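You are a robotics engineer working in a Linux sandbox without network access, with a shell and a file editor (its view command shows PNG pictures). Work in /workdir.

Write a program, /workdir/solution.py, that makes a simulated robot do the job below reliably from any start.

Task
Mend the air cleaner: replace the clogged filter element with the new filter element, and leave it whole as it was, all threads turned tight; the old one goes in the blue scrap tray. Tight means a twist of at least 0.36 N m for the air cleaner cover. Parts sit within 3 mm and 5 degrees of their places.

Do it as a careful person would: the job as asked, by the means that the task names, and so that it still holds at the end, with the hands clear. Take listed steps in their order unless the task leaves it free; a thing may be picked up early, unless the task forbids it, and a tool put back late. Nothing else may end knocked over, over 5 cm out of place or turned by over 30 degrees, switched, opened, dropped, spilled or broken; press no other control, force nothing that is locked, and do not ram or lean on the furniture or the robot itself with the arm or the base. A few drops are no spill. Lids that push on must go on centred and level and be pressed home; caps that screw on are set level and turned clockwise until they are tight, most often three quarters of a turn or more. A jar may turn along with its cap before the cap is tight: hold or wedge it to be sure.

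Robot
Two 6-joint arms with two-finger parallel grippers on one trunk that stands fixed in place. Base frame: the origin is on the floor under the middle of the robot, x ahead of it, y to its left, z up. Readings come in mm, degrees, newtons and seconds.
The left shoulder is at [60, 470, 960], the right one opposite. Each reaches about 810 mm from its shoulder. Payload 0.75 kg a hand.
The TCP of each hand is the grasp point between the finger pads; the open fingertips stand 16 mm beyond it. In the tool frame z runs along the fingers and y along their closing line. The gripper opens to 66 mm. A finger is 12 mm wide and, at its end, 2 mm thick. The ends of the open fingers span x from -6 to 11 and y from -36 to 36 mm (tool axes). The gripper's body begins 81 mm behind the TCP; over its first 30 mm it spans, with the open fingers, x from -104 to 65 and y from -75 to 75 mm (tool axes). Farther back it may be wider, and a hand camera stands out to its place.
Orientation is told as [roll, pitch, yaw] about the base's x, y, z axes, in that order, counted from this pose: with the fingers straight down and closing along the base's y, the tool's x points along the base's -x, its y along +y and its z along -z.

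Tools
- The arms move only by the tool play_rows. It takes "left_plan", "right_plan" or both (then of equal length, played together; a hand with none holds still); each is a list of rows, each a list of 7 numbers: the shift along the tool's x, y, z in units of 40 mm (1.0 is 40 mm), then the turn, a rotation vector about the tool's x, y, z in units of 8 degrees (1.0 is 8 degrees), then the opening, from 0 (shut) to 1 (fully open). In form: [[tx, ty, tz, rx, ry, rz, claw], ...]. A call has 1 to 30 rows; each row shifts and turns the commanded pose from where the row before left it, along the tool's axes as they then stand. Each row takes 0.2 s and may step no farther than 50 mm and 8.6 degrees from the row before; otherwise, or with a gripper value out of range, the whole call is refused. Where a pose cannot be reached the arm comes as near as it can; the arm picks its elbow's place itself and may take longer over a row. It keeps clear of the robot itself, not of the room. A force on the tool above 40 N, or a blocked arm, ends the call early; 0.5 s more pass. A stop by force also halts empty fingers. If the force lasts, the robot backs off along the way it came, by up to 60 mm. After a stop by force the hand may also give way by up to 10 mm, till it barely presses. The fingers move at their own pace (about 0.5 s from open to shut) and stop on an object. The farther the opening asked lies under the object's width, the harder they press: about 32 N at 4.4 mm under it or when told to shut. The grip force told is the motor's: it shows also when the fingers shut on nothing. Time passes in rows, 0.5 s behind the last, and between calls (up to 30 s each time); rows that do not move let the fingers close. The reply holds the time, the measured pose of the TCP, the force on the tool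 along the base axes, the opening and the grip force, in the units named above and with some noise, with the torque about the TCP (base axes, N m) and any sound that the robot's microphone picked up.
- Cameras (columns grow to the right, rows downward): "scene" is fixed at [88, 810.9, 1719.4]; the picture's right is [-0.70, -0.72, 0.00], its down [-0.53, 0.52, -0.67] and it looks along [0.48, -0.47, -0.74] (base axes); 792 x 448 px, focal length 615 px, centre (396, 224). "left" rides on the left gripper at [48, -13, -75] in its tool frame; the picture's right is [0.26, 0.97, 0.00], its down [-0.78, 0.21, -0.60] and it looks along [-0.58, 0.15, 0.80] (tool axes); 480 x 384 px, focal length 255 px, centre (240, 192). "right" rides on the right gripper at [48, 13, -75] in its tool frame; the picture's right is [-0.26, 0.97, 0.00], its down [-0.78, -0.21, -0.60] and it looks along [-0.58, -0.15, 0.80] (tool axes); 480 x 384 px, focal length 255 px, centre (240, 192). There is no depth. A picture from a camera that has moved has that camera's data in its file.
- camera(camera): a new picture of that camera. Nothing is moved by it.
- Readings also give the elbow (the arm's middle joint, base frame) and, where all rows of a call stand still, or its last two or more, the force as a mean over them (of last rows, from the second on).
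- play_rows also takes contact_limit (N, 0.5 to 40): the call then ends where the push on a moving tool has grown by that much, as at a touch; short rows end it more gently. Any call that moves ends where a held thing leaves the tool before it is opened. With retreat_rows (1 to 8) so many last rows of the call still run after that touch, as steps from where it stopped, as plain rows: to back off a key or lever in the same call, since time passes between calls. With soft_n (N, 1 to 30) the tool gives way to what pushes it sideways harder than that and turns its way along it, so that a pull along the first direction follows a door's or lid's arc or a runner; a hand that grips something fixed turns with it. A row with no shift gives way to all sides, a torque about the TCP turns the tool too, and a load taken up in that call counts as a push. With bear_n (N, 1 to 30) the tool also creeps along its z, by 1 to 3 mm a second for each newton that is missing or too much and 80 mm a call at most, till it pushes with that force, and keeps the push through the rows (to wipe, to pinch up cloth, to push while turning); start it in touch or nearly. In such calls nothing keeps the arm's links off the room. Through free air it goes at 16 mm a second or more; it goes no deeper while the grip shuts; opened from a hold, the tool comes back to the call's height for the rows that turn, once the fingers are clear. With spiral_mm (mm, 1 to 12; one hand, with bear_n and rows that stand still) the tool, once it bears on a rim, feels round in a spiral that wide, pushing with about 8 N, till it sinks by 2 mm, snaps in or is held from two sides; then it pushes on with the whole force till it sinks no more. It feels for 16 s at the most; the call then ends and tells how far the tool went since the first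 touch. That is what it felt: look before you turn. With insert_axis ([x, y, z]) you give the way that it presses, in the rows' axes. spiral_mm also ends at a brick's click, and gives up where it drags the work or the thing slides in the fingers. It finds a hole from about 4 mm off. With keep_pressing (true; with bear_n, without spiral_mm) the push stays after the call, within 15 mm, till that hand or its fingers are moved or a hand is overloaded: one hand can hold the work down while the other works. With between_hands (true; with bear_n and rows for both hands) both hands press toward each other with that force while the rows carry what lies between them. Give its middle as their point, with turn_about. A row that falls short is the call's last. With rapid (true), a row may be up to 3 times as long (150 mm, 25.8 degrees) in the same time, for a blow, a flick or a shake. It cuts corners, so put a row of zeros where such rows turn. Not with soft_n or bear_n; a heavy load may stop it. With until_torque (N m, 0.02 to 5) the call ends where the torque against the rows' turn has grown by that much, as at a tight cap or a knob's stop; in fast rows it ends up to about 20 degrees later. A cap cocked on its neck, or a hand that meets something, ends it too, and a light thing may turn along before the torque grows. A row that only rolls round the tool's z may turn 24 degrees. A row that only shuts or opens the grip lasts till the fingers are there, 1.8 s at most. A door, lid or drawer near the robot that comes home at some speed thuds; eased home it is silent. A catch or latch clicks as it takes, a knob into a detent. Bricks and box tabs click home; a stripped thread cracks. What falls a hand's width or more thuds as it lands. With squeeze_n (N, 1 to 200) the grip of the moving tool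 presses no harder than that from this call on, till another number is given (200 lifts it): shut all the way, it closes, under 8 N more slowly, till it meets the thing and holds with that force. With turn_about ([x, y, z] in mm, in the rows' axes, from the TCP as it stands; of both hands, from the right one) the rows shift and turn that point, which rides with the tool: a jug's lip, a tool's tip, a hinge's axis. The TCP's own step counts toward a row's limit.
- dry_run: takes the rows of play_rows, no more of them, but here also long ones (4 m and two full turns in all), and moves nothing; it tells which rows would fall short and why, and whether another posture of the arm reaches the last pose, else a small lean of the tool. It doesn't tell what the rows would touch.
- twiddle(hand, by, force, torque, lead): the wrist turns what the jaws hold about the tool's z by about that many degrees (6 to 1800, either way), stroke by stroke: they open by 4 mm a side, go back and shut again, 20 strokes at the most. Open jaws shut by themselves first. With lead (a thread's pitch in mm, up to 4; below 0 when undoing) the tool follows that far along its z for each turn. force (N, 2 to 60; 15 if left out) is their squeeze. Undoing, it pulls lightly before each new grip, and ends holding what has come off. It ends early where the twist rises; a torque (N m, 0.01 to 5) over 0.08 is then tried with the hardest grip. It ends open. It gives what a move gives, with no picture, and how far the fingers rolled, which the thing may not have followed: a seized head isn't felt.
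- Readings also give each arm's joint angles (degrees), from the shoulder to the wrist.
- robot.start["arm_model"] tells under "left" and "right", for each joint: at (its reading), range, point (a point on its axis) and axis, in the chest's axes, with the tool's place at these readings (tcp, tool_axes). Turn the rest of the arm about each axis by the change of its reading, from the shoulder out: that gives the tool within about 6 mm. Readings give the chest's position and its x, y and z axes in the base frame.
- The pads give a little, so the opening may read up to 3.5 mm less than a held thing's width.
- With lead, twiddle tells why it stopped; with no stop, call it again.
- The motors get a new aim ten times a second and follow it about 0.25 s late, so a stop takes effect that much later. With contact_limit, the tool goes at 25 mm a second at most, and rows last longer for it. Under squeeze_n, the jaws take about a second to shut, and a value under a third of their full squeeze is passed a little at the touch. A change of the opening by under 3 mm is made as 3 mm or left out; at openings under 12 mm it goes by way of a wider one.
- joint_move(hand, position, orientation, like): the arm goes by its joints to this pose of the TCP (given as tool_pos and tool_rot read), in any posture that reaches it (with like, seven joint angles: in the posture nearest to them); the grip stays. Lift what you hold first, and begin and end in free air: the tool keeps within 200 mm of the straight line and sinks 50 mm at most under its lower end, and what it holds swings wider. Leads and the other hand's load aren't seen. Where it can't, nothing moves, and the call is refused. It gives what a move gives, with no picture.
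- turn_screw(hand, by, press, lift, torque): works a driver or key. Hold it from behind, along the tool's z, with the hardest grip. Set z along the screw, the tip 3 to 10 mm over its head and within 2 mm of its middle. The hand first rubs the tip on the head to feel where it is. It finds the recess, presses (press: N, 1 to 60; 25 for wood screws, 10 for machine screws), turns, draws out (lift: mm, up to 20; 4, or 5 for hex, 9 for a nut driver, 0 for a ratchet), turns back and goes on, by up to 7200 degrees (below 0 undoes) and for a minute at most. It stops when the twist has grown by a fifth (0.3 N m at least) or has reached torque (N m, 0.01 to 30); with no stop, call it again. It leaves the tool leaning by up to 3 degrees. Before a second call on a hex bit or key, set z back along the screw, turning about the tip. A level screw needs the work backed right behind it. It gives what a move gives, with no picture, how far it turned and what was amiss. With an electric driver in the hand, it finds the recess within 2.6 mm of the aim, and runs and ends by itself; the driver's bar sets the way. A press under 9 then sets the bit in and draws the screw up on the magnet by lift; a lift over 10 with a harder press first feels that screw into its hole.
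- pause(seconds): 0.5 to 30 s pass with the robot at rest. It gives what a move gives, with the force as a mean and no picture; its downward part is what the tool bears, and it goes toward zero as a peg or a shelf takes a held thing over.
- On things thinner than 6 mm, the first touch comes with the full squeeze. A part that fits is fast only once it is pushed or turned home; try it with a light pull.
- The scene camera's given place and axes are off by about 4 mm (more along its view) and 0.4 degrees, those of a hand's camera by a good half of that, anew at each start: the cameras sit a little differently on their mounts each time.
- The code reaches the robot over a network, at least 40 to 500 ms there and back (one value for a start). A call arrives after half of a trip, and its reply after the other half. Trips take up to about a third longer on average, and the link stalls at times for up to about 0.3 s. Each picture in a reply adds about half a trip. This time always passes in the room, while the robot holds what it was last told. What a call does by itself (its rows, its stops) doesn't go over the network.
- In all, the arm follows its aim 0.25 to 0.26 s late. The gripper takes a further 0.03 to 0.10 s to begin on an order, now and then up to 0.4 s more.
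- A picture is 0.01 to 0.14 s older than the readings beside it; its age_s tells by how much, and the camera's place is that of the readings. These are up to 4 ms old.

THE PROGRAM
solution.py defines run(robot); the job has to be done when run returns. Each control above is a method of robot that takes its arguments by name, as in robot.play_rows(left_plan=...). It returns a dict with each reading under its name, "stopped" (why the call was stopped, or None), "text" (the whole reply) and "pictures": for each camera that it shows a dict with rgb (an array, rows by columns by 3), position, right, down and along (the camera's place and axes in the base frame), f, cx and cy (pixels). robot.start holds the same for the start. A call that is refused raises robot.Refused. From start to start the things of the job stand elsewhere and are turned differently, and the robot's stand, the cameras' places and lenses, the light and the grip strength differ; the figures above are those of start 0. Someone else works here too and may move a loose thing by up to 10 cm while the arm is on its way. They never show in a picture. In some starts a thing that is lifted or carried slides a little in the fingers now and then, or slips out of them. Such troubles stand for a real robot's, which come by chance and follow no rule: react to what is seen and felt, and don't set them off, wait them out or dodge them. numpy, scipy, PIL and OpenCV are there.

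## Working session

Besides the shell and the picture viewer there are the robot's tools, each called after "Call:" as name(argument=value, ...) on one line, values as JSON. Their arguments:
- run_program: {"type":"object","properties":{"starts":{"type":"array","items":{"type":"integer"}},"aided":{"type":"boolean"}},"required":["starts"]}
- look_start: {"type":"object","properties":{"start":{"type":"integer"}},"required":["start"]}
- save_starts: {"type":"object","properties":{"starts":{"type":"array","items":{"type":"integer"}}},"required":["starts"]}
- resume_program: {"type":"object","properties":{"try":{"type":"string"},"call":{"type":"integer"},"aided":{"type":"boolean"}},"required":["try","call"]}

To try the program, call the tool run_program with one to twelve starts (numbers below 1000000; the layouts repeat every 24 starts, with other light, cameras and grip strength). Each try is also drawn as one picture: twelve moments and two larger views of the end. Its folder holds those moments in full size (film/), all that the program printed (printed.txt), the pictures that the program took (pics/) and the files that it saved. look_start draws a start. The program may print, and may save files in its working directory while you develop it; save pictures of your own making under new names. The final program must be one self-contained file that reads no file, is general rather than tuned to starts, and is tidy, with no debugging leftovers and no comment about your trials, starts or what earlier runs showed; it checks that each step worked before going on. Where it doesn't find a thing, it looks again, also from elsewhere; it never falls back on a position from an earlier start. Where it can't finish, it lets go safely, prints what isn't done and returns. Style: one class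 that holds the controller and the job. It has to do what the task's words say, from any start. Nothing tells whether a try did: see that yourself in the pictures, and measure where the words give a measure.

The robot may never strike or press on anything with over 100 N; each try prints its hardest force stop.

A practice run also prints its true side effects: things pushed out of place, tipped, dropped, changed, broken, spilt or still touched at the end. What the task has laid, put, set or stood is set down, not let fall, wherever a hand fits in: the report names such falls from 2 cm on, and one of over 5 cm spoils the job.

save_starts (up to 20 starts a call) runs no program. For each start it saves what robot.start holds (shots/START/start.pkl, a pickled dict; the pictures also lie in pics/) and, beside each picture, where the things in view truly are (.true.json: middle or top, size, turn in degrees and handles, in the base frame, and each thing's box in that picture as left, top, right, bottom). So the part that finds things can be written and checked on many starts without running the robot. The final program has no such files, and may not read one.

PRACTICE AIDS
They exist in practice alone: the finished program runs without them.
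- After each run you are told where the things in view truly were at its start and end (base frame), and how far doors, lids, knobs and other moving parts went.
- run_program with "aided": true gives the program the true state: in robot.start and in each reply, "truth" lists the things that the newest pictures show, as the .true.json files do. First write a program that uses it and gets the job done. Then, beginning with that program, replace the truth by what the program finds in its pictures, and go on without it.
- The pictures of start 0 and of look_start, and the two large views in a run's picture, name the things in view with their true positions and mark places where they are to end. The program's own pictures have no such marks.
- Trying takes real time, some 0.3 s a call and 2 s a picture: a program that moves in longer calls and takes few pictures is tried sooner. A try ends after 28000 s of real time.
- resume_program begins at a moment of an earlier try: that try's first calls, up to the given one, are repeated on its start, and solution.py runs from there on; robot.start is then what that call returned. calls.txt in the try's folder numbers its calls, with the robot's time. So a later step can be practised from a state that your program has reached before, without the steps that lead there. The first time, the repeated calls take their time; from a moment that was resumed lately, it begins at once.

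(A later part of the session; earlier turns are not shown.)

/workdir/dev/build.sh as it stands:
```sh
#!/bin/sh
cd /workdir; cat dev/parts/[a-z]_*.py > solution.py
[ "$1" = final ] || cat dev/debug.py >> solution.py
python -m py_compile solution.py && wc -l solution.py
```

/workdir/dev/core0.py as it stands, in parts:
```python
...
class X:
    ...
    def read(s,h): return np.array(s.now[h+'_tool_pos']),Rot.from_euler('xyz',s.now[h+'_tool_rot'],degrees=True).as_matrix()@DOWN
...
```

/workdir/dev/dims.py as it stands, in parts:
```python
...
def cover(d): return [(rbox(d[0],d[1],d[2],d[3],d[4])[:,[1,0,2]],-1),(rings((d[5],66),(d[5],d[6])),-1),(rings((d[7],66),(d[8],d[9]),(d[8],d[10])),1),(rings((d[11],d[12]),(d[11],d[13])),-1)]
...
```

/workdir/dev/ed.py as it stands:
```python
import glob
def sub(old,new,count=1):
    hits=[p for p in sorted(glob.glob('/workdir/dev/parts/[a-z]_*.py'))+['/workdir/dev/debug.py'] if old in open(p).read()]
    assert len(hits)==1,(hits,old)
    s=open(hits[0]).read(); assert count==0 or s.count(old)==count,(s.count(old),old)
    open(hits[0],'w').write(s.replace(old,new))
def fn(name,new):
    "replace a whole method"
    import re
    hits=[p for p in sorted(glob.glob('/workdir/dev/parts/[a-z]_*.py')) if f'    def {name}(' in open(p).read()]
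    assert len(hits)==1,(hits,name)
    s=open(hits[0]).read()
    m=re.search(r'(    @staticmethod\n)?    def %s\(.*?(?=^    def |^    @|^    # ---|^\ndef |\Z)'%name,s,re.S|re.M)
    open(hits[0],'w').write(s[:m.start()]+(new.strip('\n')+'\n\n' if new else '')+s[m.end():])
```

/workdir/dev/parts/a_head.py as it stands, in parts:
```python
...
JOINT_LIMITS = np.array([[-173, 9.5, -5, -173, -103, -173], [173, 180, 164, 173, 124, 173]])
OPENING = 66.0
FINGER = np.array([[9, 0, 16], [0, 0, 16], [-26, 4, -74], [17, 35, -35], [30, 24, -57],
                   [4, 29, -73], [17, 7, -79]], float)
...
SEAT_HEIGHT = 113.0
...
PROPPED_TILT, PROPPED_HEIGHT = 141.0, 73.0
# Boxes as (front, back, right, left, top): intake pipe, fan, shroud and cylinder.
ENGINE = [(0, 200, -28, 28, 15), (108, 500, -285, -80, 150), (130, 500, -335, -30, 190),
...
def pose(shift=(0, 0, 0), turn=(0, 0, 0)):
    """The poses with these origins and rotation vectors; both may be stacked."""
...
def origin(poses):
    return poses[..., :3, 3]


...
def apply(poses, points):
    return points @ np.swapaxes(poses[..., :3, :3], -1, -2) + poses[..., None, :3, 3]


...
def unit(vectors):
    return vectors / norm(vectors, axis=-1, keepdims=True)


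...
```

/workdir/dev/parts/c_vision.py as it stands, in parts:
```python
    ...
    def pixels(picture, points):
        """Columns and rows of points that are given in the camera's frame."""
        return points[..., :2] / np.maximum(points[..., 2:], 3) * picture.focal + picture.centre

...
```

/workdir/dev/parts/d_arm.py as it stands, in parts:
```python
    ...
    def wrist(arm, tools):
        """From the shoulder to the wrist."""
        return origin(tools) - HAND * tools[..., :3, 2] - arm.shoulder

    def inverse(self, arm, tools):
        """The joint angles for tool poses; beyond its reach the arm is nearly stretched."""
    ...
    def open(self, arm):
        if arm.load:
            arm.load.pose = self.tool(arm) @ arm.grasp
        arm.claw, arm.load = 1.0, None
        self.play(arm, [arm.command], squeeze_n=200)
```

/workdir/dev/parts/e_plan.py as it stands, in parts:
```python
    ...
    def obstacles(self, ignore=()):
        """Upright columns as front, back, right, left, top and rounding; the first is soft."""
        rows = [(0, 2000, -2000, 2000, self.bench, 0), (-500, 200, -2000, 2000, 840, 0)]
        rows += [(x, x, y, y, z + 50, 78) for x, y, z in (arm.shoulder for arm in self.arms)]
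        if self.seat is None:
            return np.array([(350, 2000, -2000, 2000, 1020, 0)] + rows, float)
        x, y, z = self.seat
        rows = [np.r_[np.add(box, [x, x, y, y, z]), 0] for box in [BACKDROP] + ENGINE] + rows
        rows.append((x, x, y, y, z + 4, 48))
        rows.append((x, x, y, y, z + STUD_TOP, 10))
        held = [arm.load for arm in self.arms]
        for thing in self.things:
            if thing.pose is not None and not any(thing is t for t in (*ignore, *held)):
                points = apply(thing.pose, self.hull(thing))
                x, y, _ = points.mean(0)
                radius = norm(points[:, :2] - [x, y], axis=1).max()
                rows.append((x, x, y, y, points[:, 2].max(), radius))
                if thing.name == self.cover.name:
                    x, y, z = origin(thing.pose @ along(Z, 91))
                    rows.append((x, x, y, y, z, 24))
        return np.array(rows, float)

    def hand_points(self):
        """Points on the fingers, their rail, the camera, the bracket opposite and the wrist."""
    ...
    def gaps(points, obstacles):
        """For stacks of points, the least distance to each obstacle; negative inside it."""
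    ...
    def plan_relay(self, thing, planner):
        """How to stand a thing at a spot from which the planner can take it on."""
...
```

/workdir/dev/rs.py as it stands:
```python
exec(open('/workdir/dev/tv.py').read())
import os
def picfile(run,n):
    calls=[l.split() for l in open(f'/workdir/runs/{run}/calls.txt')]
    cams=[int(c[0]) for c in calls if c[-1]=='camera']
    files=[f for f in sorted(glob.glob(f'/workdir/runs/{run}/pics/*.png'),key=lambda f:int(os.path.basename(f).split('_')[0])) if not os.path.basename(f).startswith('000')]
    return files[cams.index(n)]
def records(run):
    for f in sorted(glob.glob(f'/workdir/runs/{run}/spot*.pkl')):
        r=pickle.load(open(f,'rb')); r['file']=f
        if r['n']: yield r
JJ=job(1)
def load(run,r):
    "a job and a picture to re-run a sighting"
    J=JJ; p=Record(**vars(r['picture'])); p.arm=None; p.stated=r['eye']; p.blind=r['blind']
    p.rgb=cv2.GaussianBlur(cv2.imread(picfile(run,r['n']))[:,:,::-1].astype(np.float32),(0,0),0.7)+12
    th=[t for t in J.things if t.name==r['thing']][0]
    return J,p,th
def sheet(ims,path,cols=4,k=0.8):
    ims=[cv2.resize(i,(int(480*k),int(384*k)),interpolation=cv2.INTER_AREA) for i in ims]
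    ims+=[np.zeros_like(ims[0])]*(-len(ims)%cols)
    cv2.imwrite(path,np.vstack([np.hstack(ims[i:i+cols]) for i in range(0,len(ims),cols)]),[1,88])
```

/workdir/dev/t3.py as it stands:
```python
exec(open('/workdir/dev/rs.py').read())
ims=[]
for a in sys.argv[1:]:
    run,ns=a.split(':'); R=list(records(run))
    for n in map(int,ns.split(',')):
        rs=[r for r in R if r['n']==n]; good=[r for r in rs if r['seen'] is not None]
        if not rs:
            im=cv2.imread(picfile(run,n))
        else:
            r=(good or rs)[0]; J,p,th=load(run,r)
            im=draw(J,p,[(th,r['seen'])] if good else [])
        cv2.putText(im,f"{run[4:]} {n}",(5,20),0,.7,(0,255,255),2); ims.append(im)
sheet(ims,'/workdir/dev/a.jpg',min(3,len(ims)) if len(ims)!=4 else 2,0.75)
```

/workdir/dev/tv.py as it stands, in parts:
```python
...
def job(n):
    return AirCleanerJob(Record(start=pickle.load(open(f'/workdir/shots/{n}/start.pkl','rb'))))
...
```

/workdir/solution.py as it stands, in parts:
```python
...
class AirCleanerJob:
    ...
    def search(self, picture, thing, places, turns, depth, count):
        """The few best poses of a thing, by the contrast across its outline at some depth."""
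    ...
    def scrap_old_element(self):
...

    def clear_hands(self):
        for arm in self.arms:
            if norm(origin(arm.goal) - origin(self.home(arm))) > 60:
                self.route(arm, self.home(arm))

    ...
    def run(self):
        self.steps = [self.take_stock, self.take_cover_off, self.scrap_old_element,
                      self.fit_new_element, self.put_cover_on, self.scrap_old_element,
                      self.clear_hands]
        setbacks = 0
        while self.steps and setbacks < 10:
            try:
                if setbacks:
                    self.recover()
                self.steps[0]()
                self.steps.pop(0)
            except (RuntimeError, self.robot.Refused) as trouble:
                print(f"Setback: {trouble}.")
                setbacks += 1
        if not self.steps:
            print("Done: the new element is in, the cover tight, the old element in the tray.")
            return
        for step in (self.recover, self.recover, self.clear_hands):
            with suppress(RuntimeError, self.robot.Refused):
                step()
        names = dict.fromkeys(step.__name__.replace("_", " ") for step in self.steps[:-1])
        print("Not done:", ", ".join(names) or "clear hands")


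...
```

```bash
cd /workdir/runs; grep -n -E "^(STEP|PLAN|LAG|HOLD)" 031_start141/out.txt | cut -c1-200 | sed -n 1,40p; n=$(grep -n "^STEP" 031_start141/out.txt | head -1 | cut -d: -f1); sed -n "$((n-16)),$((n+24))p" 031_start141/out.txt | cut -c1-240
```

```text
139:HOLD True [-0.7  0.2 97.1] change [ 2.3  0.2  5.6 -0.3  1.8  0.6]
146:HOLD True [-0.6  0.1 97.1] change [-0.1 -0.2 -0.   0.2 -0.1 -0.2]
165:PLAN clogged element left cost 18.5 lean 8 from [ 0.  0. -2.] to [ -39.1  170.5 -109. ]
190:HOLD True [ 0.6 -0.2 44.5] change [-0.3 -0.1 -1.4  0.4 -0.8 -0. ]
196:HOLD True [ 0.5 -0.2 44.6] change [-0.1  0.1  0.1 -0.1 -0.1  0. ]
221:PLAN new element right cost 10.7 lean 22 from [   0.9 -254.6 -114.6] to [ 0.  0. -2.]
247:HOLD True [ 3.3 -0.3 45.4] change [ 2.3  0.3 -1.6  0.  -0.7  0. ]
257:HOLD True [ 3.4 -0.2 45.4] change [ 0.1 -0.1 -0.   0.1  0.1 -0. ]
305:STEP put_cover_on
331:PLAN cover left cost 300.4 lean 83 from [-215.3  331.8  -44.5] to [-103.4 -121.8  -96.3]
332:PLAN cover left cost 265.6 lean -45 from [-215.3  331.8  -44.5] to [-112.1 -157.3  -72. ]
333:PLAN cover left cost 270.7 lean -45 from [-215.3  331.8  -44.5] to [ -54.3 -154.9  -72. ]
334:PLAN cover left cost 147.4 lean -45 from [-215.3  331.8  -44.5] to [ -61.1 -197.3  -72. ]
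335:PLAN cover left cost 138.8 lean -45 from [-215.3  331.8  -44.5] to [-106.5 -233.2  -72. ]
336:PLAN cover right cost 1000.3 lean 0 from [-215.3  331.8  -44.5] to [ -22.  -281.8 -113. ]
337:PLAN cover left cost 301.2 lean 83 from [-215.3  331.8  -44.5] to [-102.3  -67.3  -96.3]
338:PLAN cover left cost 377.9 lean -45 from [-215.3  331.8  -44.5] to [   6.9 -177.3  -72. ]
339:PLAN cover left cost 140.4 lean -45 from [-215.3  331.8  -44.5] to [ 79.5 329.6 -72. ]
340:PLAN cover left cost 139.8 lean -45 from [-215.3  331.8  -44.5] to [ 21.7 358.8 -72. ]
341:PLAN cover left cost 139.5 lean -45 from [-215.3  331.8  -44.5] to [-59.9 364.8 -72. ]
342:PLAN cover left cost 138.0 lean -45 from [-215.3  331.8  -44.5] to [ 62.5 389.6 -72. ]
343:PLAN cover left cost 137.1 lean -45 from [-215.3  331.8  -44.5] to [  0.1 413.7 -72. ]
344:PLAN cover left cost 136.1 lean -45 from [-215.3  331.8  -44.5] to [-57.7 431.3 -72. ]
345:PLAN cover left cost 137.7 lean -45 from [-215.3  331.8  -44.5] to [ 45.5 449.6 -72. ]
346:PLAN cover left cost 152.8 lean -45 from [-215.3  331.8  -44.5] to [ 90.2 266.8 -72. ]
349:PLAN cover left cost 295.9 lean 83 from [-218.4  333.4  -43.1] to [-103.4 -121.8  -96.3]
350:PLAN cover left cost 295.9 lean 83 from [-218.4  333.4  -43.1] to [-102.3 -176.3  -96.3]
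351:PLAN cover left cost 294.0 lean 83 from [-218.4  333.4  -43.1] to [ -34.3 -156.3  -96.3]
352:PLAN cover left cost 293.6 lean 83 from [-218.4  333.4  -43.1] to [ -48.  -211.8  -96.3]
353:PLAN cover left cost 329.5 lean 45 from [-218.4  333.4  -43.1] to [-106.5 -233.2  -72. ]
354:PLAN cover right cost 1000.3 lean 0 from [-218.4  333.4  -43.1] to [ -22.  -281.8 -113. ]
355:PLAN cover left cost 296.7 lean 83 from [-218.4  333.4  -43.1] to [-102.3  -67.3  -96.3]
356:PLAN cover left cost 569.7 lean 45 from [-218.4  333.4  -43.1] to [   6.9 -177.3  -72. ]
357:PLAN cover left cost 261.1 lean 90 from [-218.4  333.4  -43.1] to [  63.7  351.4 -104.5]
358:PLAN cover left cost 261.0 lean 90 from [-218.4  333.4  -43.1] to [  -1.6  384.1 -104.5]
359:PLAN cover left cost 259.9 lean 90 from [-218.4  333.4  -43.1] to [ -84.4  382.2 -104.5]
360:PLAN cover left cost 261.2 lean 90 from [-218.4  333.4  -43.1] to [  46.7  411.4 -104.5]
361:PLAN cover left cost 260.4 lean 90 from [-218.4  333.4  -43.1] to [ -18.6  444.1 -104.5]
362:PLAN cover left cost 259.7 lean 90 from [-218.4  333.4  -43.1] to [ -84.4  434.2 -104.5]
363:PLAN cover left cost 260.7 lean 90 from [-218.4  333.4  -43.1] to [  31.1  484.7 -104.5]
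SEE 265 cover [ -23.   376.8 -118.1] top [-22.6 377.1 -52.1] tilt [0.3 0.3] yaw -12 m 0.95 s 0.95 sd [0.4 0.4 0.6 0.5 0.5 0.4]
  266 l slide/approach/pick/put_cover_on t402 [-22.3 377.6  15.1] err [ 0.2  0.3  0.3  0.2  0.2 -0. ] trim [-1.1  4.9 -4.4] j7 3 F [2.0, 0.0, 3.4] Tz 0.0 w 65.9 0.0
  267 l slide/approach/pick/put_cover_on t403 [-22.8 377.4   6.2] err [-0.4  0.2 -0.3  0.1 -0.1 -0. ] trim [-1.3  4.7 -4.4] j7 4 F [1.3, 0.0, 2.9] Tz -0.02 w 65.9 0.1
  268 l slide/approach/pick/put_cover_on t404 [-21.5 377.4  -1.9] err [ 1.   0.1 -0.1  0.  -0.2 -0. ] trim [-1.   4.6 -4.4] j7 4 F [1.9, -0.5, 3.5] Tz -0.06 w 65.9 0.0
  269 l slide/approach/pick/put_cover_on t405 [-21.3 377.2  -9.5] err [ 1.2  0.   0.6  0.  -0.2  0.1] trim [-1.7  4.5 -4.4] j7 4 F [0.9, 0.2, 3.3] Tz -0.05 w 65.9 0.1
  270 l slide/approach/pick/put_cover_on t406 [-23.3 377.2 -18.5] err [-0.8  0.1 -0.2  0.1  0.1  0.1] trim [-2.5  4.5 -4.4] j7 4 F [1.5, 0.2, 3.6] Tz 0.02 w 65.9 0.1
  271 l slide/approach/pick/put_cover_on t408 [-23.2 377.3 -26.2] err [-0.6  0.2  0.4  0.1  0.1  0.1] trim [-2.   4.4 -4.4] j7 4 F [1.7, -0.4, 4.6] Tz -0.03 w 65.9 0.0
  272 l shut/pick/put_cover_on t409 [-23.8 377.3 -27.6] err [-1.2  0.2 -0.9  0.   0.3  0.2] trim [-2.   4.4 -4.4] j7 4 F [0.9, 0.5, 3.0] Tz 0.06 w 11.3 31.1
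  273 l lift/pick/put_cover_on t410 [-25.6 377.6 -27.5] err [-3.   0.5 -8.   0.1  0.8 -0.1] trim [-1.1  4.3 -4.4] j7 4 F [0.7, -0.7, -3.4] Tz -0.04 w 11.3 31.2
  274 l lift/pick/put_cover_on t411 [-27.2 378.  -17.8] err [-4.6  0.9 -5.5  0.2  1.3 -0.1] trim [0.9 4.  1.1] j7 4 F [0.1, 0.5, -6.8] Tz -0.06 w 11.3 30.7
  275 l lift/pick/put_cover_on t413 [-23.7 377.3  -7. ] err [-1.1  0.2 -1.8  0.1  0.7 -0.1] trim [4.2 3.3 5. ] j7 4 F [0.1, -0.1, -6.0] Tz -0.04 w 11.3 30.8
  276 l lift/pick/put_cover_on t414 [-23.5 377.2  -0.6] err [-0.9  0.1 -2.5 -0.   0.3 -0.1] trim [5.  3.2 5. ] j7 4 F [-0.5, 0.1, -7.2] Tz -0.07 w 11.3 31.1
  277 l lift/pick/put_cover_on t415 [-23.1 377.1   8.3] err [-0.5 -0.  -0.8 -0.1  0.  -0.1] trim [5.6 3.1 6.7] j7 4 F [-0.5, 0.3, -6.7] Tz -0.05 w 11.3 31.1
  278 l lift/pick/put_cover_on t416 [-22.8 377.   15.2] err [-0.2 -0.1 -1.  -0.1  0.  -0.1] trim [6.  3.2 6.7] j7 4 F [0.7, 0.6, -7.8] Tz 0.02 w 11.3 31.1
  279 l lift/pick/put_cover_on t417 [-22.1 377.1  22.7] err [ 0.5 -0.  -0.7 -0.   0.  -0.1] trim [6.1 3.2 6.7] j7 4 F [0.6, -0.3, -6.8] Tz -0.02 w 11.3 30.9
  280 l travel/carry/put_cover_on t419 [ 14.5 309.7  63.9] err [-0. -0. -0.  0. -0.  0.] trim [0. 0. 0.] j7 -26 F [-0.6, -0.2, 0.1] Tz -0.04 w 0.0 24.0 stopped in row 5 (left hand): the held thing left the tool; the commanded pose is now th
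STEP put_cover_on
  281 l open/let_go/recover/recover t421 [ 14.5 309.8  63.9] err [-0.   0.1 -0.   0.   0.  -0. ] trim [0. 0. 0.] j7 -26 F [1.0, -0.1, 1.0] Tz 0.01 w 65.5 0.1
  282 l settle/let_go/recover/recover t422 [ 11.9 311.   66.2] err [-2.6  1.4 -7.8  0.4  1.1  0. ] trim [ 0.  -0.1  0. ] j7 -26 F [-1.2, -0.5, -5.4] Tz 0.05 w 65.5 0.0
  283 l settle/let_go/recover/recover t423 [ 14.7 309.9  71.9] err [ 0.3  0.2 -2.   0.2  0.4  0. ] trim [ 1.8 -1.   5.5] j7 -26 F [0.7, 0.1, -5.5] Tz -0.03 w 65.5 0.0
  284 l slide/let_go/recover/recover t424 [ 14.2 310.2  88.2] err [-0.1  0.3 -1.8  0.2  0.5  0. ] trim [ 1.6 -1.2  6.9] j7 -26 F [0.8, 1.4, -4.9] Tz -0.05 w 65.5 0.1
  285 l slide/let_go/recover/recover t426 [ 13.7 310.6 104.1] err [-0.3  0.5 -1.8  0.1 -0.   0.1] trim [ 1.6 -1.4  6.9] j7 -26 F [0.6, -0.3, -5.6] Tz 0.0 w 65.5 0.0
  286 l slide/let_go/recover/recover t427 [ 13.8 310.4 119.7] err [ 0.   0.2 -2.3  0.1 -0.   0.1] trim [ 1.9 -1.8  6.9] j7 -27 F [0.1, -0.1, -6.4] Tz -0.07 w 65.5 0.0
ANCHOR 287
  288 l travel/look_at/inspect/put_cover_on t430 [-43.6 328.4  58.7] err [-1.   1.3 -6.   0.3  1.1  0.3] trim [0. 0. 0.] j7 -0 F [6.1, -2.2, 0.3] Tz 0.03 w 65.5 0.1
SEE 289 cover none
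SEE 289 cover none
SEE 289 cover none
SEE 289 cover none
  290 l travel/look_at/inspect/put_cover_on t435 [-129.1  498.1  249.6] err [ 1.4 -0.1 -8.3 -0.5  1.6 -0.3] trim [0. 0. 0.] j7 0 F [1.1, -0.5, -5.1] Tz 0.02 w 65.5 0.0
  291 r travel/look_at/inspect/put_cover_on t441 [-65.5 135.1  44.5] err [-2.2 -0.9 -4.8 -0.9  0.1  0.4] trim [0. 0. 0.] j7 -0 F [-6.3, -14.5, 1.5] Tz 0.01 w 65.9 0.0
SEE 292 cover none
SEE 292 cover none
SEE 292 cover none
SEE 292 cover none
SEE 293 cover none
SEE 293 cover none
SEE 293 cover [-177.4  306.   -60.2] top [-220.2  356.2  -62.5] tilt [-37.2  43.6] yaw -29 m 0.63 s 0.63 sd [ 3.8  4.9 18.   4.2 11.2  7.5]
SEE 293 cover [-216.6  324.8  -40.4] top [-177.2  334.4  -92.5] tilt [34.2  8.4] yaw -177 m 0.81 s 0.81 sd [ 3.3  4.3 15.9  8.2  4.8  9.7]
  294 r travel/look_at/inspect/put_cover_on t468 [-124.2 -584.9  250.4] err [ 6.3 -3.1 -7.5  1.1 -0.1  0.3] trim [0. 0. 0.] j7 -1 F [6.4, -2.2, 4.2] Tz -0.05 w 65.9 0.0
  295 l travel/look_at/inspect/put_cover_on t471 [-216.7  342.9   87. ] err [-1.2  1.9 -2.6  0.2  0.6  0.1] trim [0. 0. 0.] j7 0 F [5.3, -1.4, 2.8] Tz 0.0 w 65.5 0.0
```

View /workdir/runs/031_start141/film.png

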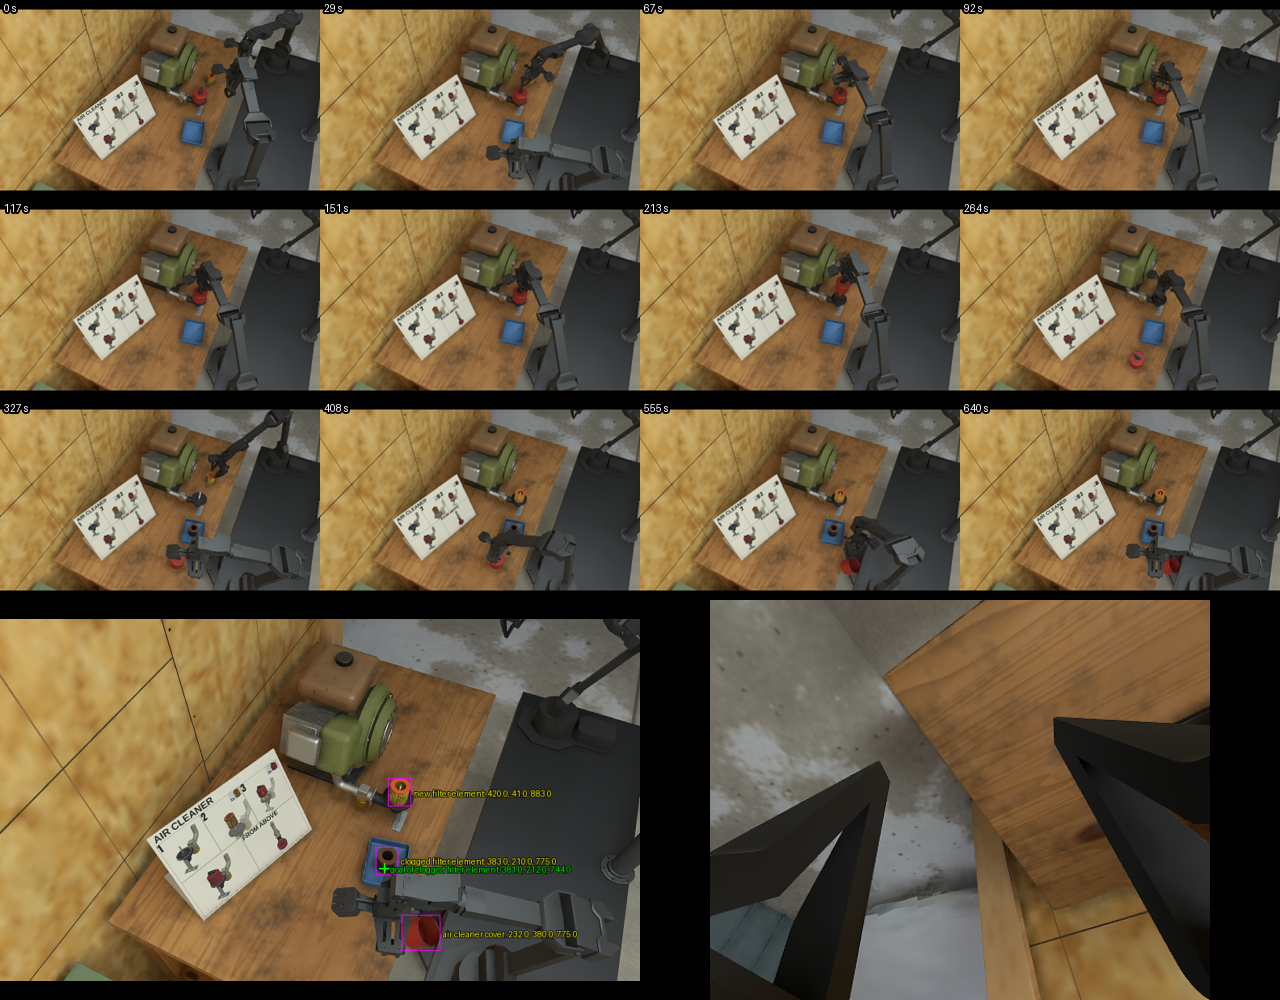

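```bash
cd /workdir/runs; grep -n -E "^SEE .* cover \[" 031_start141/out.txt | tail -14 | cut -c1-200; grep -E "^CAL" 031_start141/out.txt | tail -1; cd ../dev; python t3.py 031_start141:$(grep -E "^SEE .* cover \[" ../runs/031_start141/out.txt | awk '$2>292{print $2}' | uniq | head -6 | paste -sd,) && echo ok
```

```text
404:SEE 304 cover [-215.4  331.5  -44.3] top [-178.2  341.4  -97.9] tilt [32.2  8.6] yaw 178 m 0.79 s 0.79 sd [0.6 0.9 1.9 2.1 0.9 7. ]
422:SEE 306 cover [-218.   333.8  -42.4] top [-180.5  342.8  -96. ] tilt [32.5  7.9] yaw 180 m 0.90 s 0.76 sd [0.3 0.5 0.8 1.2 4.8 0.8]
441:SEE 308 cover [-215.4  331.4  -45.4] top [-178.2  341.6  -99. ] tilt [32.3  8.9] yaw -169 m 0.78 s 0.78 sd [0.6 0.9 1.9 2.2 1.  6.8]
459:SEE 310 cover [-218.8  333.5  -43.4] top [-180.3  342.3  -96.3] tilt [33.5  7.6] yaw -170 m 0.87 s 0.75 sd [0.3 0.5 0.8 1.9 8.4 1.1]
478:SEE 312 cover [-214.9  331.8  -44.6] top [-178.   341.9  -98.4] tilt [32.   8.7] yaw -175 m 0.80 s 0.80 sd [0.6 1.  1.9 2.7 1.2 7.7]
496:SEE 314 cover [-217.7  333.8  -42.3] top [-180.4  342.6  -95.9] tilt [32.5  7.6] yaw 179 m 0.93 s 0.78 sd [0.3 0.5 0.9 1.4 5.6 0.9]
515:SEE 316 cover [-214.7  331.4  -44.1] top [-178.2  341.2  -98.2] tilt [31.7  8.5] yaw 176 m 0.78 s 0.78 sd [0.6 1.  1.9 2.8 1.2 8.2]
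533:SEE 318 cover [-218.7  333.5  -42.5] top [-181.   342.3  -95.9] tilt [32.8  7.6] yaw 179 m 0.94 s 0.75 sd [0.3 0.5 1.  1.3 4.2 0.6]
552:SEE 320 cover [-215.3  331.6  -44.4] top [-178.4  341.5  -98.2] tilt [32.   8.6] yaw 169 m 0.79 s 0.79 sd [0.5 0.9 1.8 2.4 1.1 7.6]
570:SEE 322 cover [-218.4  334.1  -43. ] top [-180.5  342.8  -96.3] tilt [32.9  7.6] yaw 167 m 0.87 s 0.74 sd [ 0.3  0.5  0.9  2.9 14.4  2.1]
589:SEE 324 cover [-215.   331.6  -44.6] top [-178.   341.7  -98.3] tilt [32.1  8.8] yaw 146 m 0.79 s 0.79 sd [0.6 0.9 1.9 2.  0.9 7. ]
607:SEE 326 cover [-218.4  334.   -43.2] top [-180.1  342.6  -96.3] tilt [33.2  7.5] yaw 148 m 0.90 s 0.77 sd [0.3 0.5 0.9 1.9 9.  1.3]
626:SEE 328 cover [-215.4  331.4  -45. ] top [-178.2  341.4  -98.6] tilt [32.3  8.7] yaw 155 m 0.78 s 0.78 sd [0.6 0.9 1.9 2.4 1.  7.4]
644:SEE 330 cover [-218.1  334.1  -43. ] top [-180.6  342.8  -96.7] tilt [32.5  7.6] yaw 164 m 0.84 s 0.72 sd [0.3 0.5 0.9 1.2 4.7 0.8]
CAL [420.5  41.8 852.1] left [-0.2  0.1  0.5  1.3 -0.2 -2.   1.7 -0.8 -0.3  0.1  0.1 -0. ]
ok
```

View /workdir/dev/a.jpg

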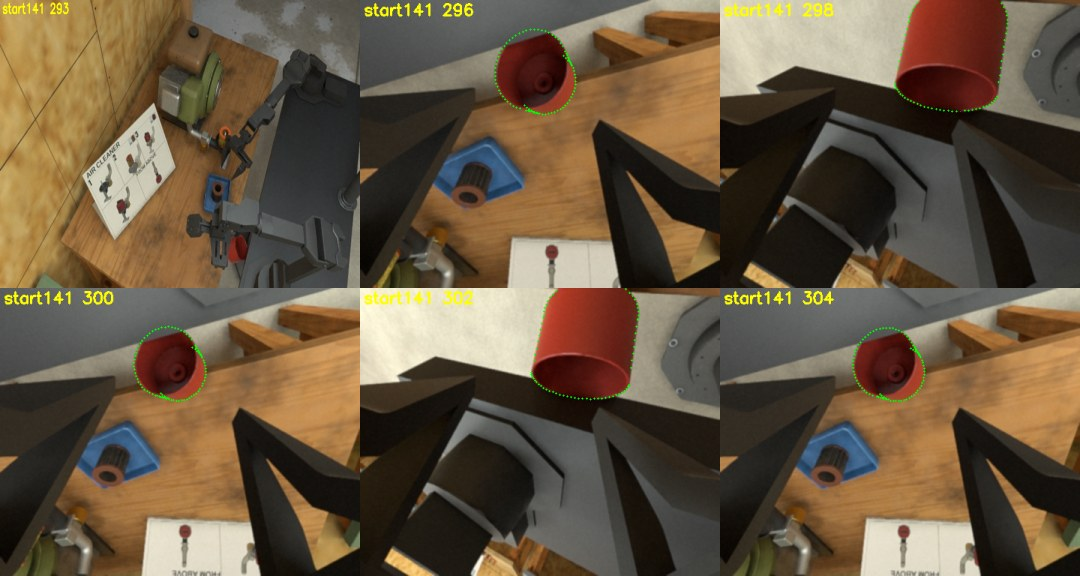

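```bash
cd /workdir/dev; cat > t10.py <<'E'
exec(open('/workdir/dev/rs.py').read())
run='031_start141'; R=list(records(run)); ims=[]
for n in (293,296,298):
    r=[r for r in R if r['n']==n][0]; J,p,th=load(run,r)
    im=cv2.imread(picfile(run,n))
    for (x,z),c in (((170,790),(0,255,0)),((170,840),(0,255,255)),((200,840),(0,0,255)),((170,750),(255,255,0))):
        pts=np.c_[np.full(120,x),np.linspace(-600,600,120),np.full(120,z)]
        q=apply(inv(r['eye']),pts); q=q[q[:,2]>20]
        for u in J.pixels(p,q): cv2.circle(im,tuple(int(round(v)) for v in np.clip(u,-9999,9999)),1,c,-1)
    if n==293: im=im[:384,312:792]
    ims.append(im)
sheet(ims,'/workdir/dev/a.jpg',3,1.0)
E
python t10.py && echo ok
```

```text
ok
```

View /workdir/dev/a.jpg

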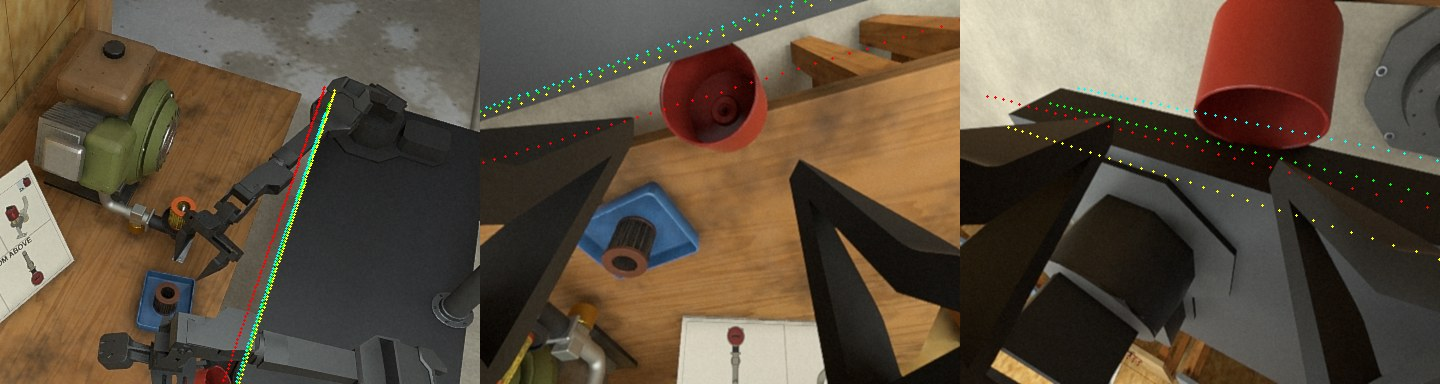

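```bash
cd /workdir/dev; cat > e.py <<'E'
from ed import *
sub("(-500, 200, -2000, 2000, 840, 0)]","(*STAND, 0)]")
sub("""OPENING = 66.0
""","""# The slab that carries the arms, as (back, front, right, left, top).
STAND = (-500, 180, -2000, 2000, 832)
""")
E
PYTHONPATH=. python e.py; ./build.sh; cat resume_dbg.py; sed -n 1,30p tv.py; grep -n "" ../runs/031_start141/calls.txt | sed -n 278,292p
```

```text
1393 solution.py


# ---- resume helper (practice only)
class Resume(Debug):
    def take_stock(s):
        s.seat = np.array([371.8, 37.6, 853.3]); s.bench = s.seat[2] - SEAT_HEIGHT
        s.arms[1].errors = np.array([0, -0.1, 0.5, 1.9, 0.8, -3.3, 0, -2.1, -2, 0.2, 0, 0])
        s.arms[0].errors = np.array([-1.7, -0.2, 0, 2.8, -2.1, -2.4, -1.2, -0.8, 1.8, 0.3, 0, 0])
        for a in s.arms: a.goal = s.tool(a); a.adrift = True
        s.near = s.arms[0]; s.as_found = pose(s.seat, [0, 0, 90])
        s.new.pose = pose(s.seat - 2 * Z); s.old.pose = pose(s.seat + [20.9, 206.2, -110.6]); s.tray.pose = pose([389, 248, 740], [0, 0, -60])
        s.cover.pose = pose(s.seat + [5, 387, -113]); s.cover.lost = True
        s.steps[1:] = [s.put_cover_on, s.scrap_old_element, s.clear_hands]


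def run(robot):
    class R:
        Refused = robot.Refused
        def __getattr__(s, k): return getattr(robot, k)
    r = R(); st = dict(robot.start)
    st['pictures'] = {c: robot.camera(camera=c)['pictures'][c] for c in ('scene', 'left', 'right')}
    r.start = st
    job = Resume(r); job.n = 3
    try:
        job.run()
    except Exception:
        job.say(traceback.format_exc()); print(traceback.format_exc()[-600:])
import sys,pickle,json,time,glob,numpy as np,cv2
src=''.join(open(f).read() for f in sorted(glob.glob('/workdir/dev/parts/[a-z]_*.py')))
exec(compile(src,'all','exec'))
np.set_printoptions(precision=1,suppress=True,linewidth=200)
def job(n):
    return AirCleanerJob(Record(start=pickle.load(open(f'/workdir/shots/{n}/start.pkl','rb'))))
def truth(n):
    T={}
    for c in('scene','left','right'):
        for t in json.load(open(f'/workdir/shots/{n}/pics/000_{c}.true.json'))['things']: T[t['name']]=t
    return {k:np.r_[T[v]['centre'][:2],z] for k,v,z in(('cover','air cleaner cover',853),('new','new filter element',740),('tray','blue scrap tray',740))}
def draw(J,pic,items,size=None):
    im=np.clip(pic.rgb-12,0,255).astype(np.uint8)[:,:,::-1].copy()
    for th,seen in items:
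        E=th.fallen_edges if th.name=="cover" and lies(pic.stated@seen) else th.edges; e=E[J.on_outline(E,seen[:3,:3],origin(seen)[None])[0]]
        P=apply(seen,e[:,:3]); a,b=e[:,3:6]@seen[:3,:3].T,e[:,6:9]@seen[:3,:3].T
        o=unit(np.cross(P,np.cross(a,b))); o*=np.sign(np.sum(o*(a+b),1))[:,None]; u=J.pixels(pic,P+e[:,9:10]*o)
        for p,bl in zip(u,J.sample(pic.blind,u)): cv2.circle(im,tuple(np.clip(p.round(),-999,999).astype(int)),1 if not bl else 0,(0,255,0) if not bl else (255,0,255),-1)
    return im
278:278 415.8 s play_rows
279:279 416.9 s play_rows
280:280 419.2 s play_rows
281:281 420.6 s play_rows
282:282 421.8 s play_rows
283:283 422.8 s play_rows
284:284 424.2 s play_rows
285:285 425.6 s play_rows
286:286 427.0 s play_rows
287:287 428.1 s joint_move
288:288 430.1 s play_rows
289:289 430.4 s camera
290:290 434.8 s play_rows
291:291 441.2 s play_rows
292:292 441.5 s camera
```

```bash
cd /workdir/dev; cat > e.py <<'E'
from ed import *
sub("# The slab that carries the arms, as (back, front, right, left, top).","# The slab that carries the arms. A box is (least x, most x, least y, most y, top).")
sub("# Boxes as (front, back, right, left, top): intake pipe, fan, shroud and cylinder.","# Boxes round the intake pipe, the fan, the shroud and the cylinder, and what is behind them.")
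sub('"""Upright columns as front, back, right, left, top and rounding; the first is soft."""','"""Boxes, each with a radius that rounds it out sideways; the first is the least feared."""')
E
PYTHONPATH=. python e.py; grep -E "^CAL" ../runs/031_start141/out.txt | awk '{print}' | sed -n '6p;12p'
cat > t11.py <<'E'
exec(open('/workdir/dev/tv.py').read())
s=job(141%24) if glob.glob('/workdir/shots/21') else job(1)
s.seat=np.array([420.5,41.8,852.1]); s.bench=s.seat[2]-SEAT_HEIGHT; s.near=s.arms[0]
s.new.pose=pose(s.seat-2*Z); s.old.pose=pose([383,210,744]); s.tray.pose=pose([381,212,740],[0,0,-78])
ax=unit(np.array([37.5,9,-53.6])); R=Rotation.align_vectors([ax],[Z])[0].as_rotvec(degrees=True)
s.cover.pose=pose(s.seat+[-217,333,-43],R)
p=s.plan_relay(s.cover,s.plan_cover); print(p.cost,p.arm.name,origin(inv(p.grasp)),inv(p.grasp)[:3,2],origin(p.rest),p.rest[:3,2])
T=s.cover.pose@p.hold; print(origin(T),T[:3,:3],s.inverse(p.arm,T), norm(s.wrist(p.arm,T)))
print(s.gaps(apply(T[None],s.hand_points()),s.obstacles([s.cover])))
E
python t11.py
```

```text
CAL [426.7  37.2 852.3] right [ 0.   0.2  0.7 -1.1 -2.  -2.1 -1.5  2.1  0.8  0.  -0.1 -0. ]
CAL [420.5  41.8 852.1] left [-0.2  0.1  0.5  1.3 -0.2 -2.   1.7 -0.8 -0.3  0.1  0.1 -0. ]
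62.015748989212 left [ 0. 40.  4.] [0.7 0.  0.7] [357.2 439.4 780.1] [-0.8 -0.6  0. ]
[216.  411.7 819.1] [[-1.   0.3 -0.2]
 [ 0.2  0.9  0.4]
 [ 0.2  0.3 -0.9]] [-35.6  76.4 134.8  15.7  53.2 -34.2] 232.97467620781822
[[257.  265.4 405.9 374.3 324.   53.9  17.5  42.7 698.5 245.7 280.9 125.2 261.9 109.4]]
```

```bash
cd /workdir/dev; python - <<'E'
s=open('resume_dbg.py').read()
import re
s=s.replace("[371.8, 37.6, 853.3]","[420.5, 41.8, 852.1]")
s=s.replace("[0, -0.1, 0.5, 1.9, 0.8, -3.3, 0, -2.1, -2, 0.2, 0, 0]","[0,0.2,0.7,-1.1,-2,-2.1,-1.5,2.1,0.8,0,-0.1,0]")
s=s.replace("[-1.7, -0.2, 0, 2.8, -2.1, -2.4, -1.2, -0.8, 1.8, 0.3, 0, 0]","[-0.2,0.1,0.5,1.3,-0.2,-2,1.7,-0.8,-0.3,0.1,0.1,0]")
s=s.replace("pose(s.seat + [20.9, 206.2, -110.6])","pose([383, 211, 743])").replace("pose([389, 248, 740], [0, 0, -60])","pose([381, 212, 739], [0, 0, -78])")
s=s.replace("[5, 387, -113]","[14, 310, -113]")
open('resume141_dbg.py','w').write(s)
E
./build.sh; cat resume141_dbg.py >> ../solution.py; ls ../runs | tail -2
```

```text
1393 solution.py
031_start141
031_start143
```

Call:
resume_program(try="031_start141", call=287)

```text
start 141: the program ran to its end; ended at 808 s after 229 calls; force stops 0; side effects: none; picture: runs/032_start141/film.png
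truly, at the start (base frame, mm): new filter element middle [419.0, -215.0, 771.0], turned 26.0 degrees; air cleaner cover middle [420.0, 40.0, 900.0], turned -90.0 degrees; intake scrap top [381.0, 212.0, 744.0], turned -78.0 degrees; blue scrap tray middle [381.0, 212.0, 755.0], turned -78.0 degrees
truly, at the end (base frame, mm): air cleaner cover middle [420.0, 40.0, 900.0], turned -92.0 degrees; clogged filter element middle [383.0, 210.0, 775.0], turned -114.0 degrees; intake scrap top [381.0, 212.0, 744.0], turned -78.0 degrees
Done: the new element is in, the cover tight, the old element in the tray.
```

```bash
cd /workdir/runs; grep -E "^(STEP|LAG|TOUCH)|shut/pick|pull_tight" 032_start141/out.txt | cut -c1-200 | tail -14; python - <<'E'
import re
m=0
for l in open('/workdir/runs/032_start141/out.txt'):
    g=re.search(r'F \[(.*?)\]',l)
    if g and 'wing' not in l and 'screw' not in l:
        f=sum(float(x)**2 for x in g.group(1).split(','))**.5
        if f>17: print(round(f),l[:120])
E
cd ../dev; cat > e.py <<'E'
from ed import *
sub("""    def clear_hands(self):""","""    def check_tray_again(self):
        \"\"\"The tray may have been moved since the clogged element went in.\"\"\"
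        self.scrap_old_element()

    def clear_hands(self):""")
sub("""self.put_cover_on, self.scrap_old_element,""","""self.put_cover_on, self.check_tray_again,""")
E
PYTHONPATH=. python e.py; ./build.sh final; awk 'length>100' ../solution.py; tail -32 ../solution.py
```

```text
  30 l shut/pick/put_cover_on t504 [-199.   367.4  -28.8] err [ 0.6  0.9 -0.2  0.2 -0.1 -0. ] trim [-0.9  0.9 -0. ] j7 145 F [0.6, 0.2, 3.5] Tz 0.03 w 3.5 31.0
TOUCH -2.0
  76 l shut/pick/put_cover_on t567 [-145.8  433.2  -72.7] err [ 0.5  0.3  0.6 -0.1 -0.2  0.5] trim [-0.  -0.4  0. ] j7 32 F [2.7, 0.9, 4.1] Tz -0.03 w 10.1 31.3
TOUCH 5.5
  119 l shut/pick/put_cover_on t621 [-78.6 400.5 -27.1] err [-0.3 -0.1 -0.9 -0.1  0.1 -0. ] trim [-0.8 -1.1  1.4] j7 -25 F [-1.3, 0.9, 2.8] Tz -0.02 w 10.9 31.0
TOUCH -0.4
  211 l roll/pull_tight/screw_down/put_cover t783 [-0.1 -0.1 93.3] err [-0.1  0.1 -0.  -0.   0.   2.2] trim [0. 0. 0.] j7 43 F [-12.0, 12.2, -2.2] Tz 0.07 w 10.9 30.5
  212 l roll/pull_tight/screw_down/put_cover t784 [-0.2 -0.  93.3] err [-0.2  0.2  0.   0.1  0.1  3.4] trim [0. 0. 0.] j7 43 F [-11.4, 12.1, -2.1] Tz 0.32 w 11.3 30.6
  213 l roll/pull_tight/screw_down/put_cover t785 [ 0.  -0.1 93.3] err [-0.   0.1 -0.   0.   0.   4.6] trim [0. 0. 0.] j7 44 F [10.5, -15.0, 8.0] Tz 0.42 w 11.3 31.1
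  214 l roll/pull_tight/screw_down/put_cover t786 [ 0.  -0.2 93.3] err [ 0.  -0.  -0.   0.   0.1  5.5] trim [0. 0. 0.] j7 45 F [9.3, -13.4, 7.5] Tz 0.6 w 11.3 31.1
  215 l roll/pull_tight/screw_down/put_cover t787 [-0.2 -0.4 93.3] err [-0.2 -0.2 -0.  -0.   0.1  5.4] trim [0. 0. 0.] j7 47 F [8.1, -12.5, 6.5] Tz 0.61 w 12.1 31.3
  216 l roll/pull_tight/screw_down/put_cover t788 [-0.6 -0.2 93.6] err [-0.6 -0.   0.3  0.1  0.2  5.3] trim [0. 0. 0.] j7 50 F [-11.3, 12.1, -2.3] Tz 0.59 w 12.5 31.4
  217 l roll/pull_tight/screw_down/put_cover t789 [-0.4 -0.3 93.5] err [-0.4 -0.1  0.2  0.   0.2  5.9] trim [0. 0. 0.] j7 51 F [7.9, -11.1, 5.3] Tz 0.66 w 12.9 30.6
24   129 l slide/lower/lower/put_cover_on t636 [ -6.5   7.3 173.6] err [  2.6  -1.8 -17.6   0.9   1.4   0.2] trim [-1.4 -0.
23   131 l settle/lower/lower/put_cover_on t639 [ -7.8   8.6 191.5] err [ 1.3 -0.5  0.4  0.2 -0.2  0.2] trim [-3.6 -0.1 24.
24   132 l settle/lower/lower/put_cover_on t640 [ -8.5   9.3 192. ] err [ 0.6  0.1  0.9  0.1 -0.3  0.2] trim [-4.6  0.2 24.
20   136 l lower/lower/put_cover_on t646 [ -6.    4.5 144.5] err [-1.5  0.8 -3.3  0.4  0.5 -0.2] trim [-0.9 -0.3  7.1] j7 -
20   138 l lower/lower/put_cover_on t648 [ -2.1   2.1 125.6] err [ 0.4  0.8 -0.2  0.3  0.1 -0.1] trim [-0.1 -1.   9.4] j7 -
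19   141 l lower/lower/put_cover_on t651 [ -1.6   0.5 118.2] err [ 0.2 -0.1 -0.7  0.2  0.1 -0.1] trim [-0.4 -2.   9.4] j7 -
21   143 l lower/lower/put_cover_on t653 [  0.2  -0.6 107.5] err [ 1.8 -0.8 -5.5  0.   0.1 -0. ] trim [-1.2 -0.9  9.4] j7 -
24   144 l lower/lower/put_cover_on t654 [  0.   -0.4 107.5] err [ 1.3 -0.3 -2.5 -0.5 -0.5 -0.1] trim [-2.4 -0.3  9.4] j7 -
24   147 l lower/lower/put_cover_on t658 [  0.1  -0.6 107.5] err [ 0.8  0.2  6.6 -0.4 -0.5  0.2] trim [-4.4 -0.2  9.4] j7 -
1336 solution.py
            if arm.load:
                self.lift(arm)
                self.put_aside(arm)
            elif arm.claw < 1:
                self.let_go(arm)

    def run(self):
        self.steps = [self.take_stock, self.take_cover_off, self.scrap_old_element,
                      self.fit_new_element, self.put_cover_on, self.check_tray_again,
                      self.clear_hands]
        setbacks = 0
        while self.steps and setbacks < 10:
            try:
                if setbacks:
                    self.recover()
                self.steps[0]()
                self.steps.pop(0)
            except (RuntimeError, self.robot.Refused) as trouble:
                print(f"Setback: {trouble}.")
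                setbacks += 1
        if not self.steps:
            print("Done: the new element is in, the cover tight, the old element in the tray.")
            return
        for step in (self.recover, self.recover, self.clear_hands):
            with suppress(RuntimeError, self.robot.Refused):
                step()
        names = dict.fromkeys(step.__name__.replace("_", " ") for step in self.steps[:-1])
        print("Not done:", ", ".join(names) or "clear hands")


def run(robot):
    AirCleanerJob(robot).run()
```

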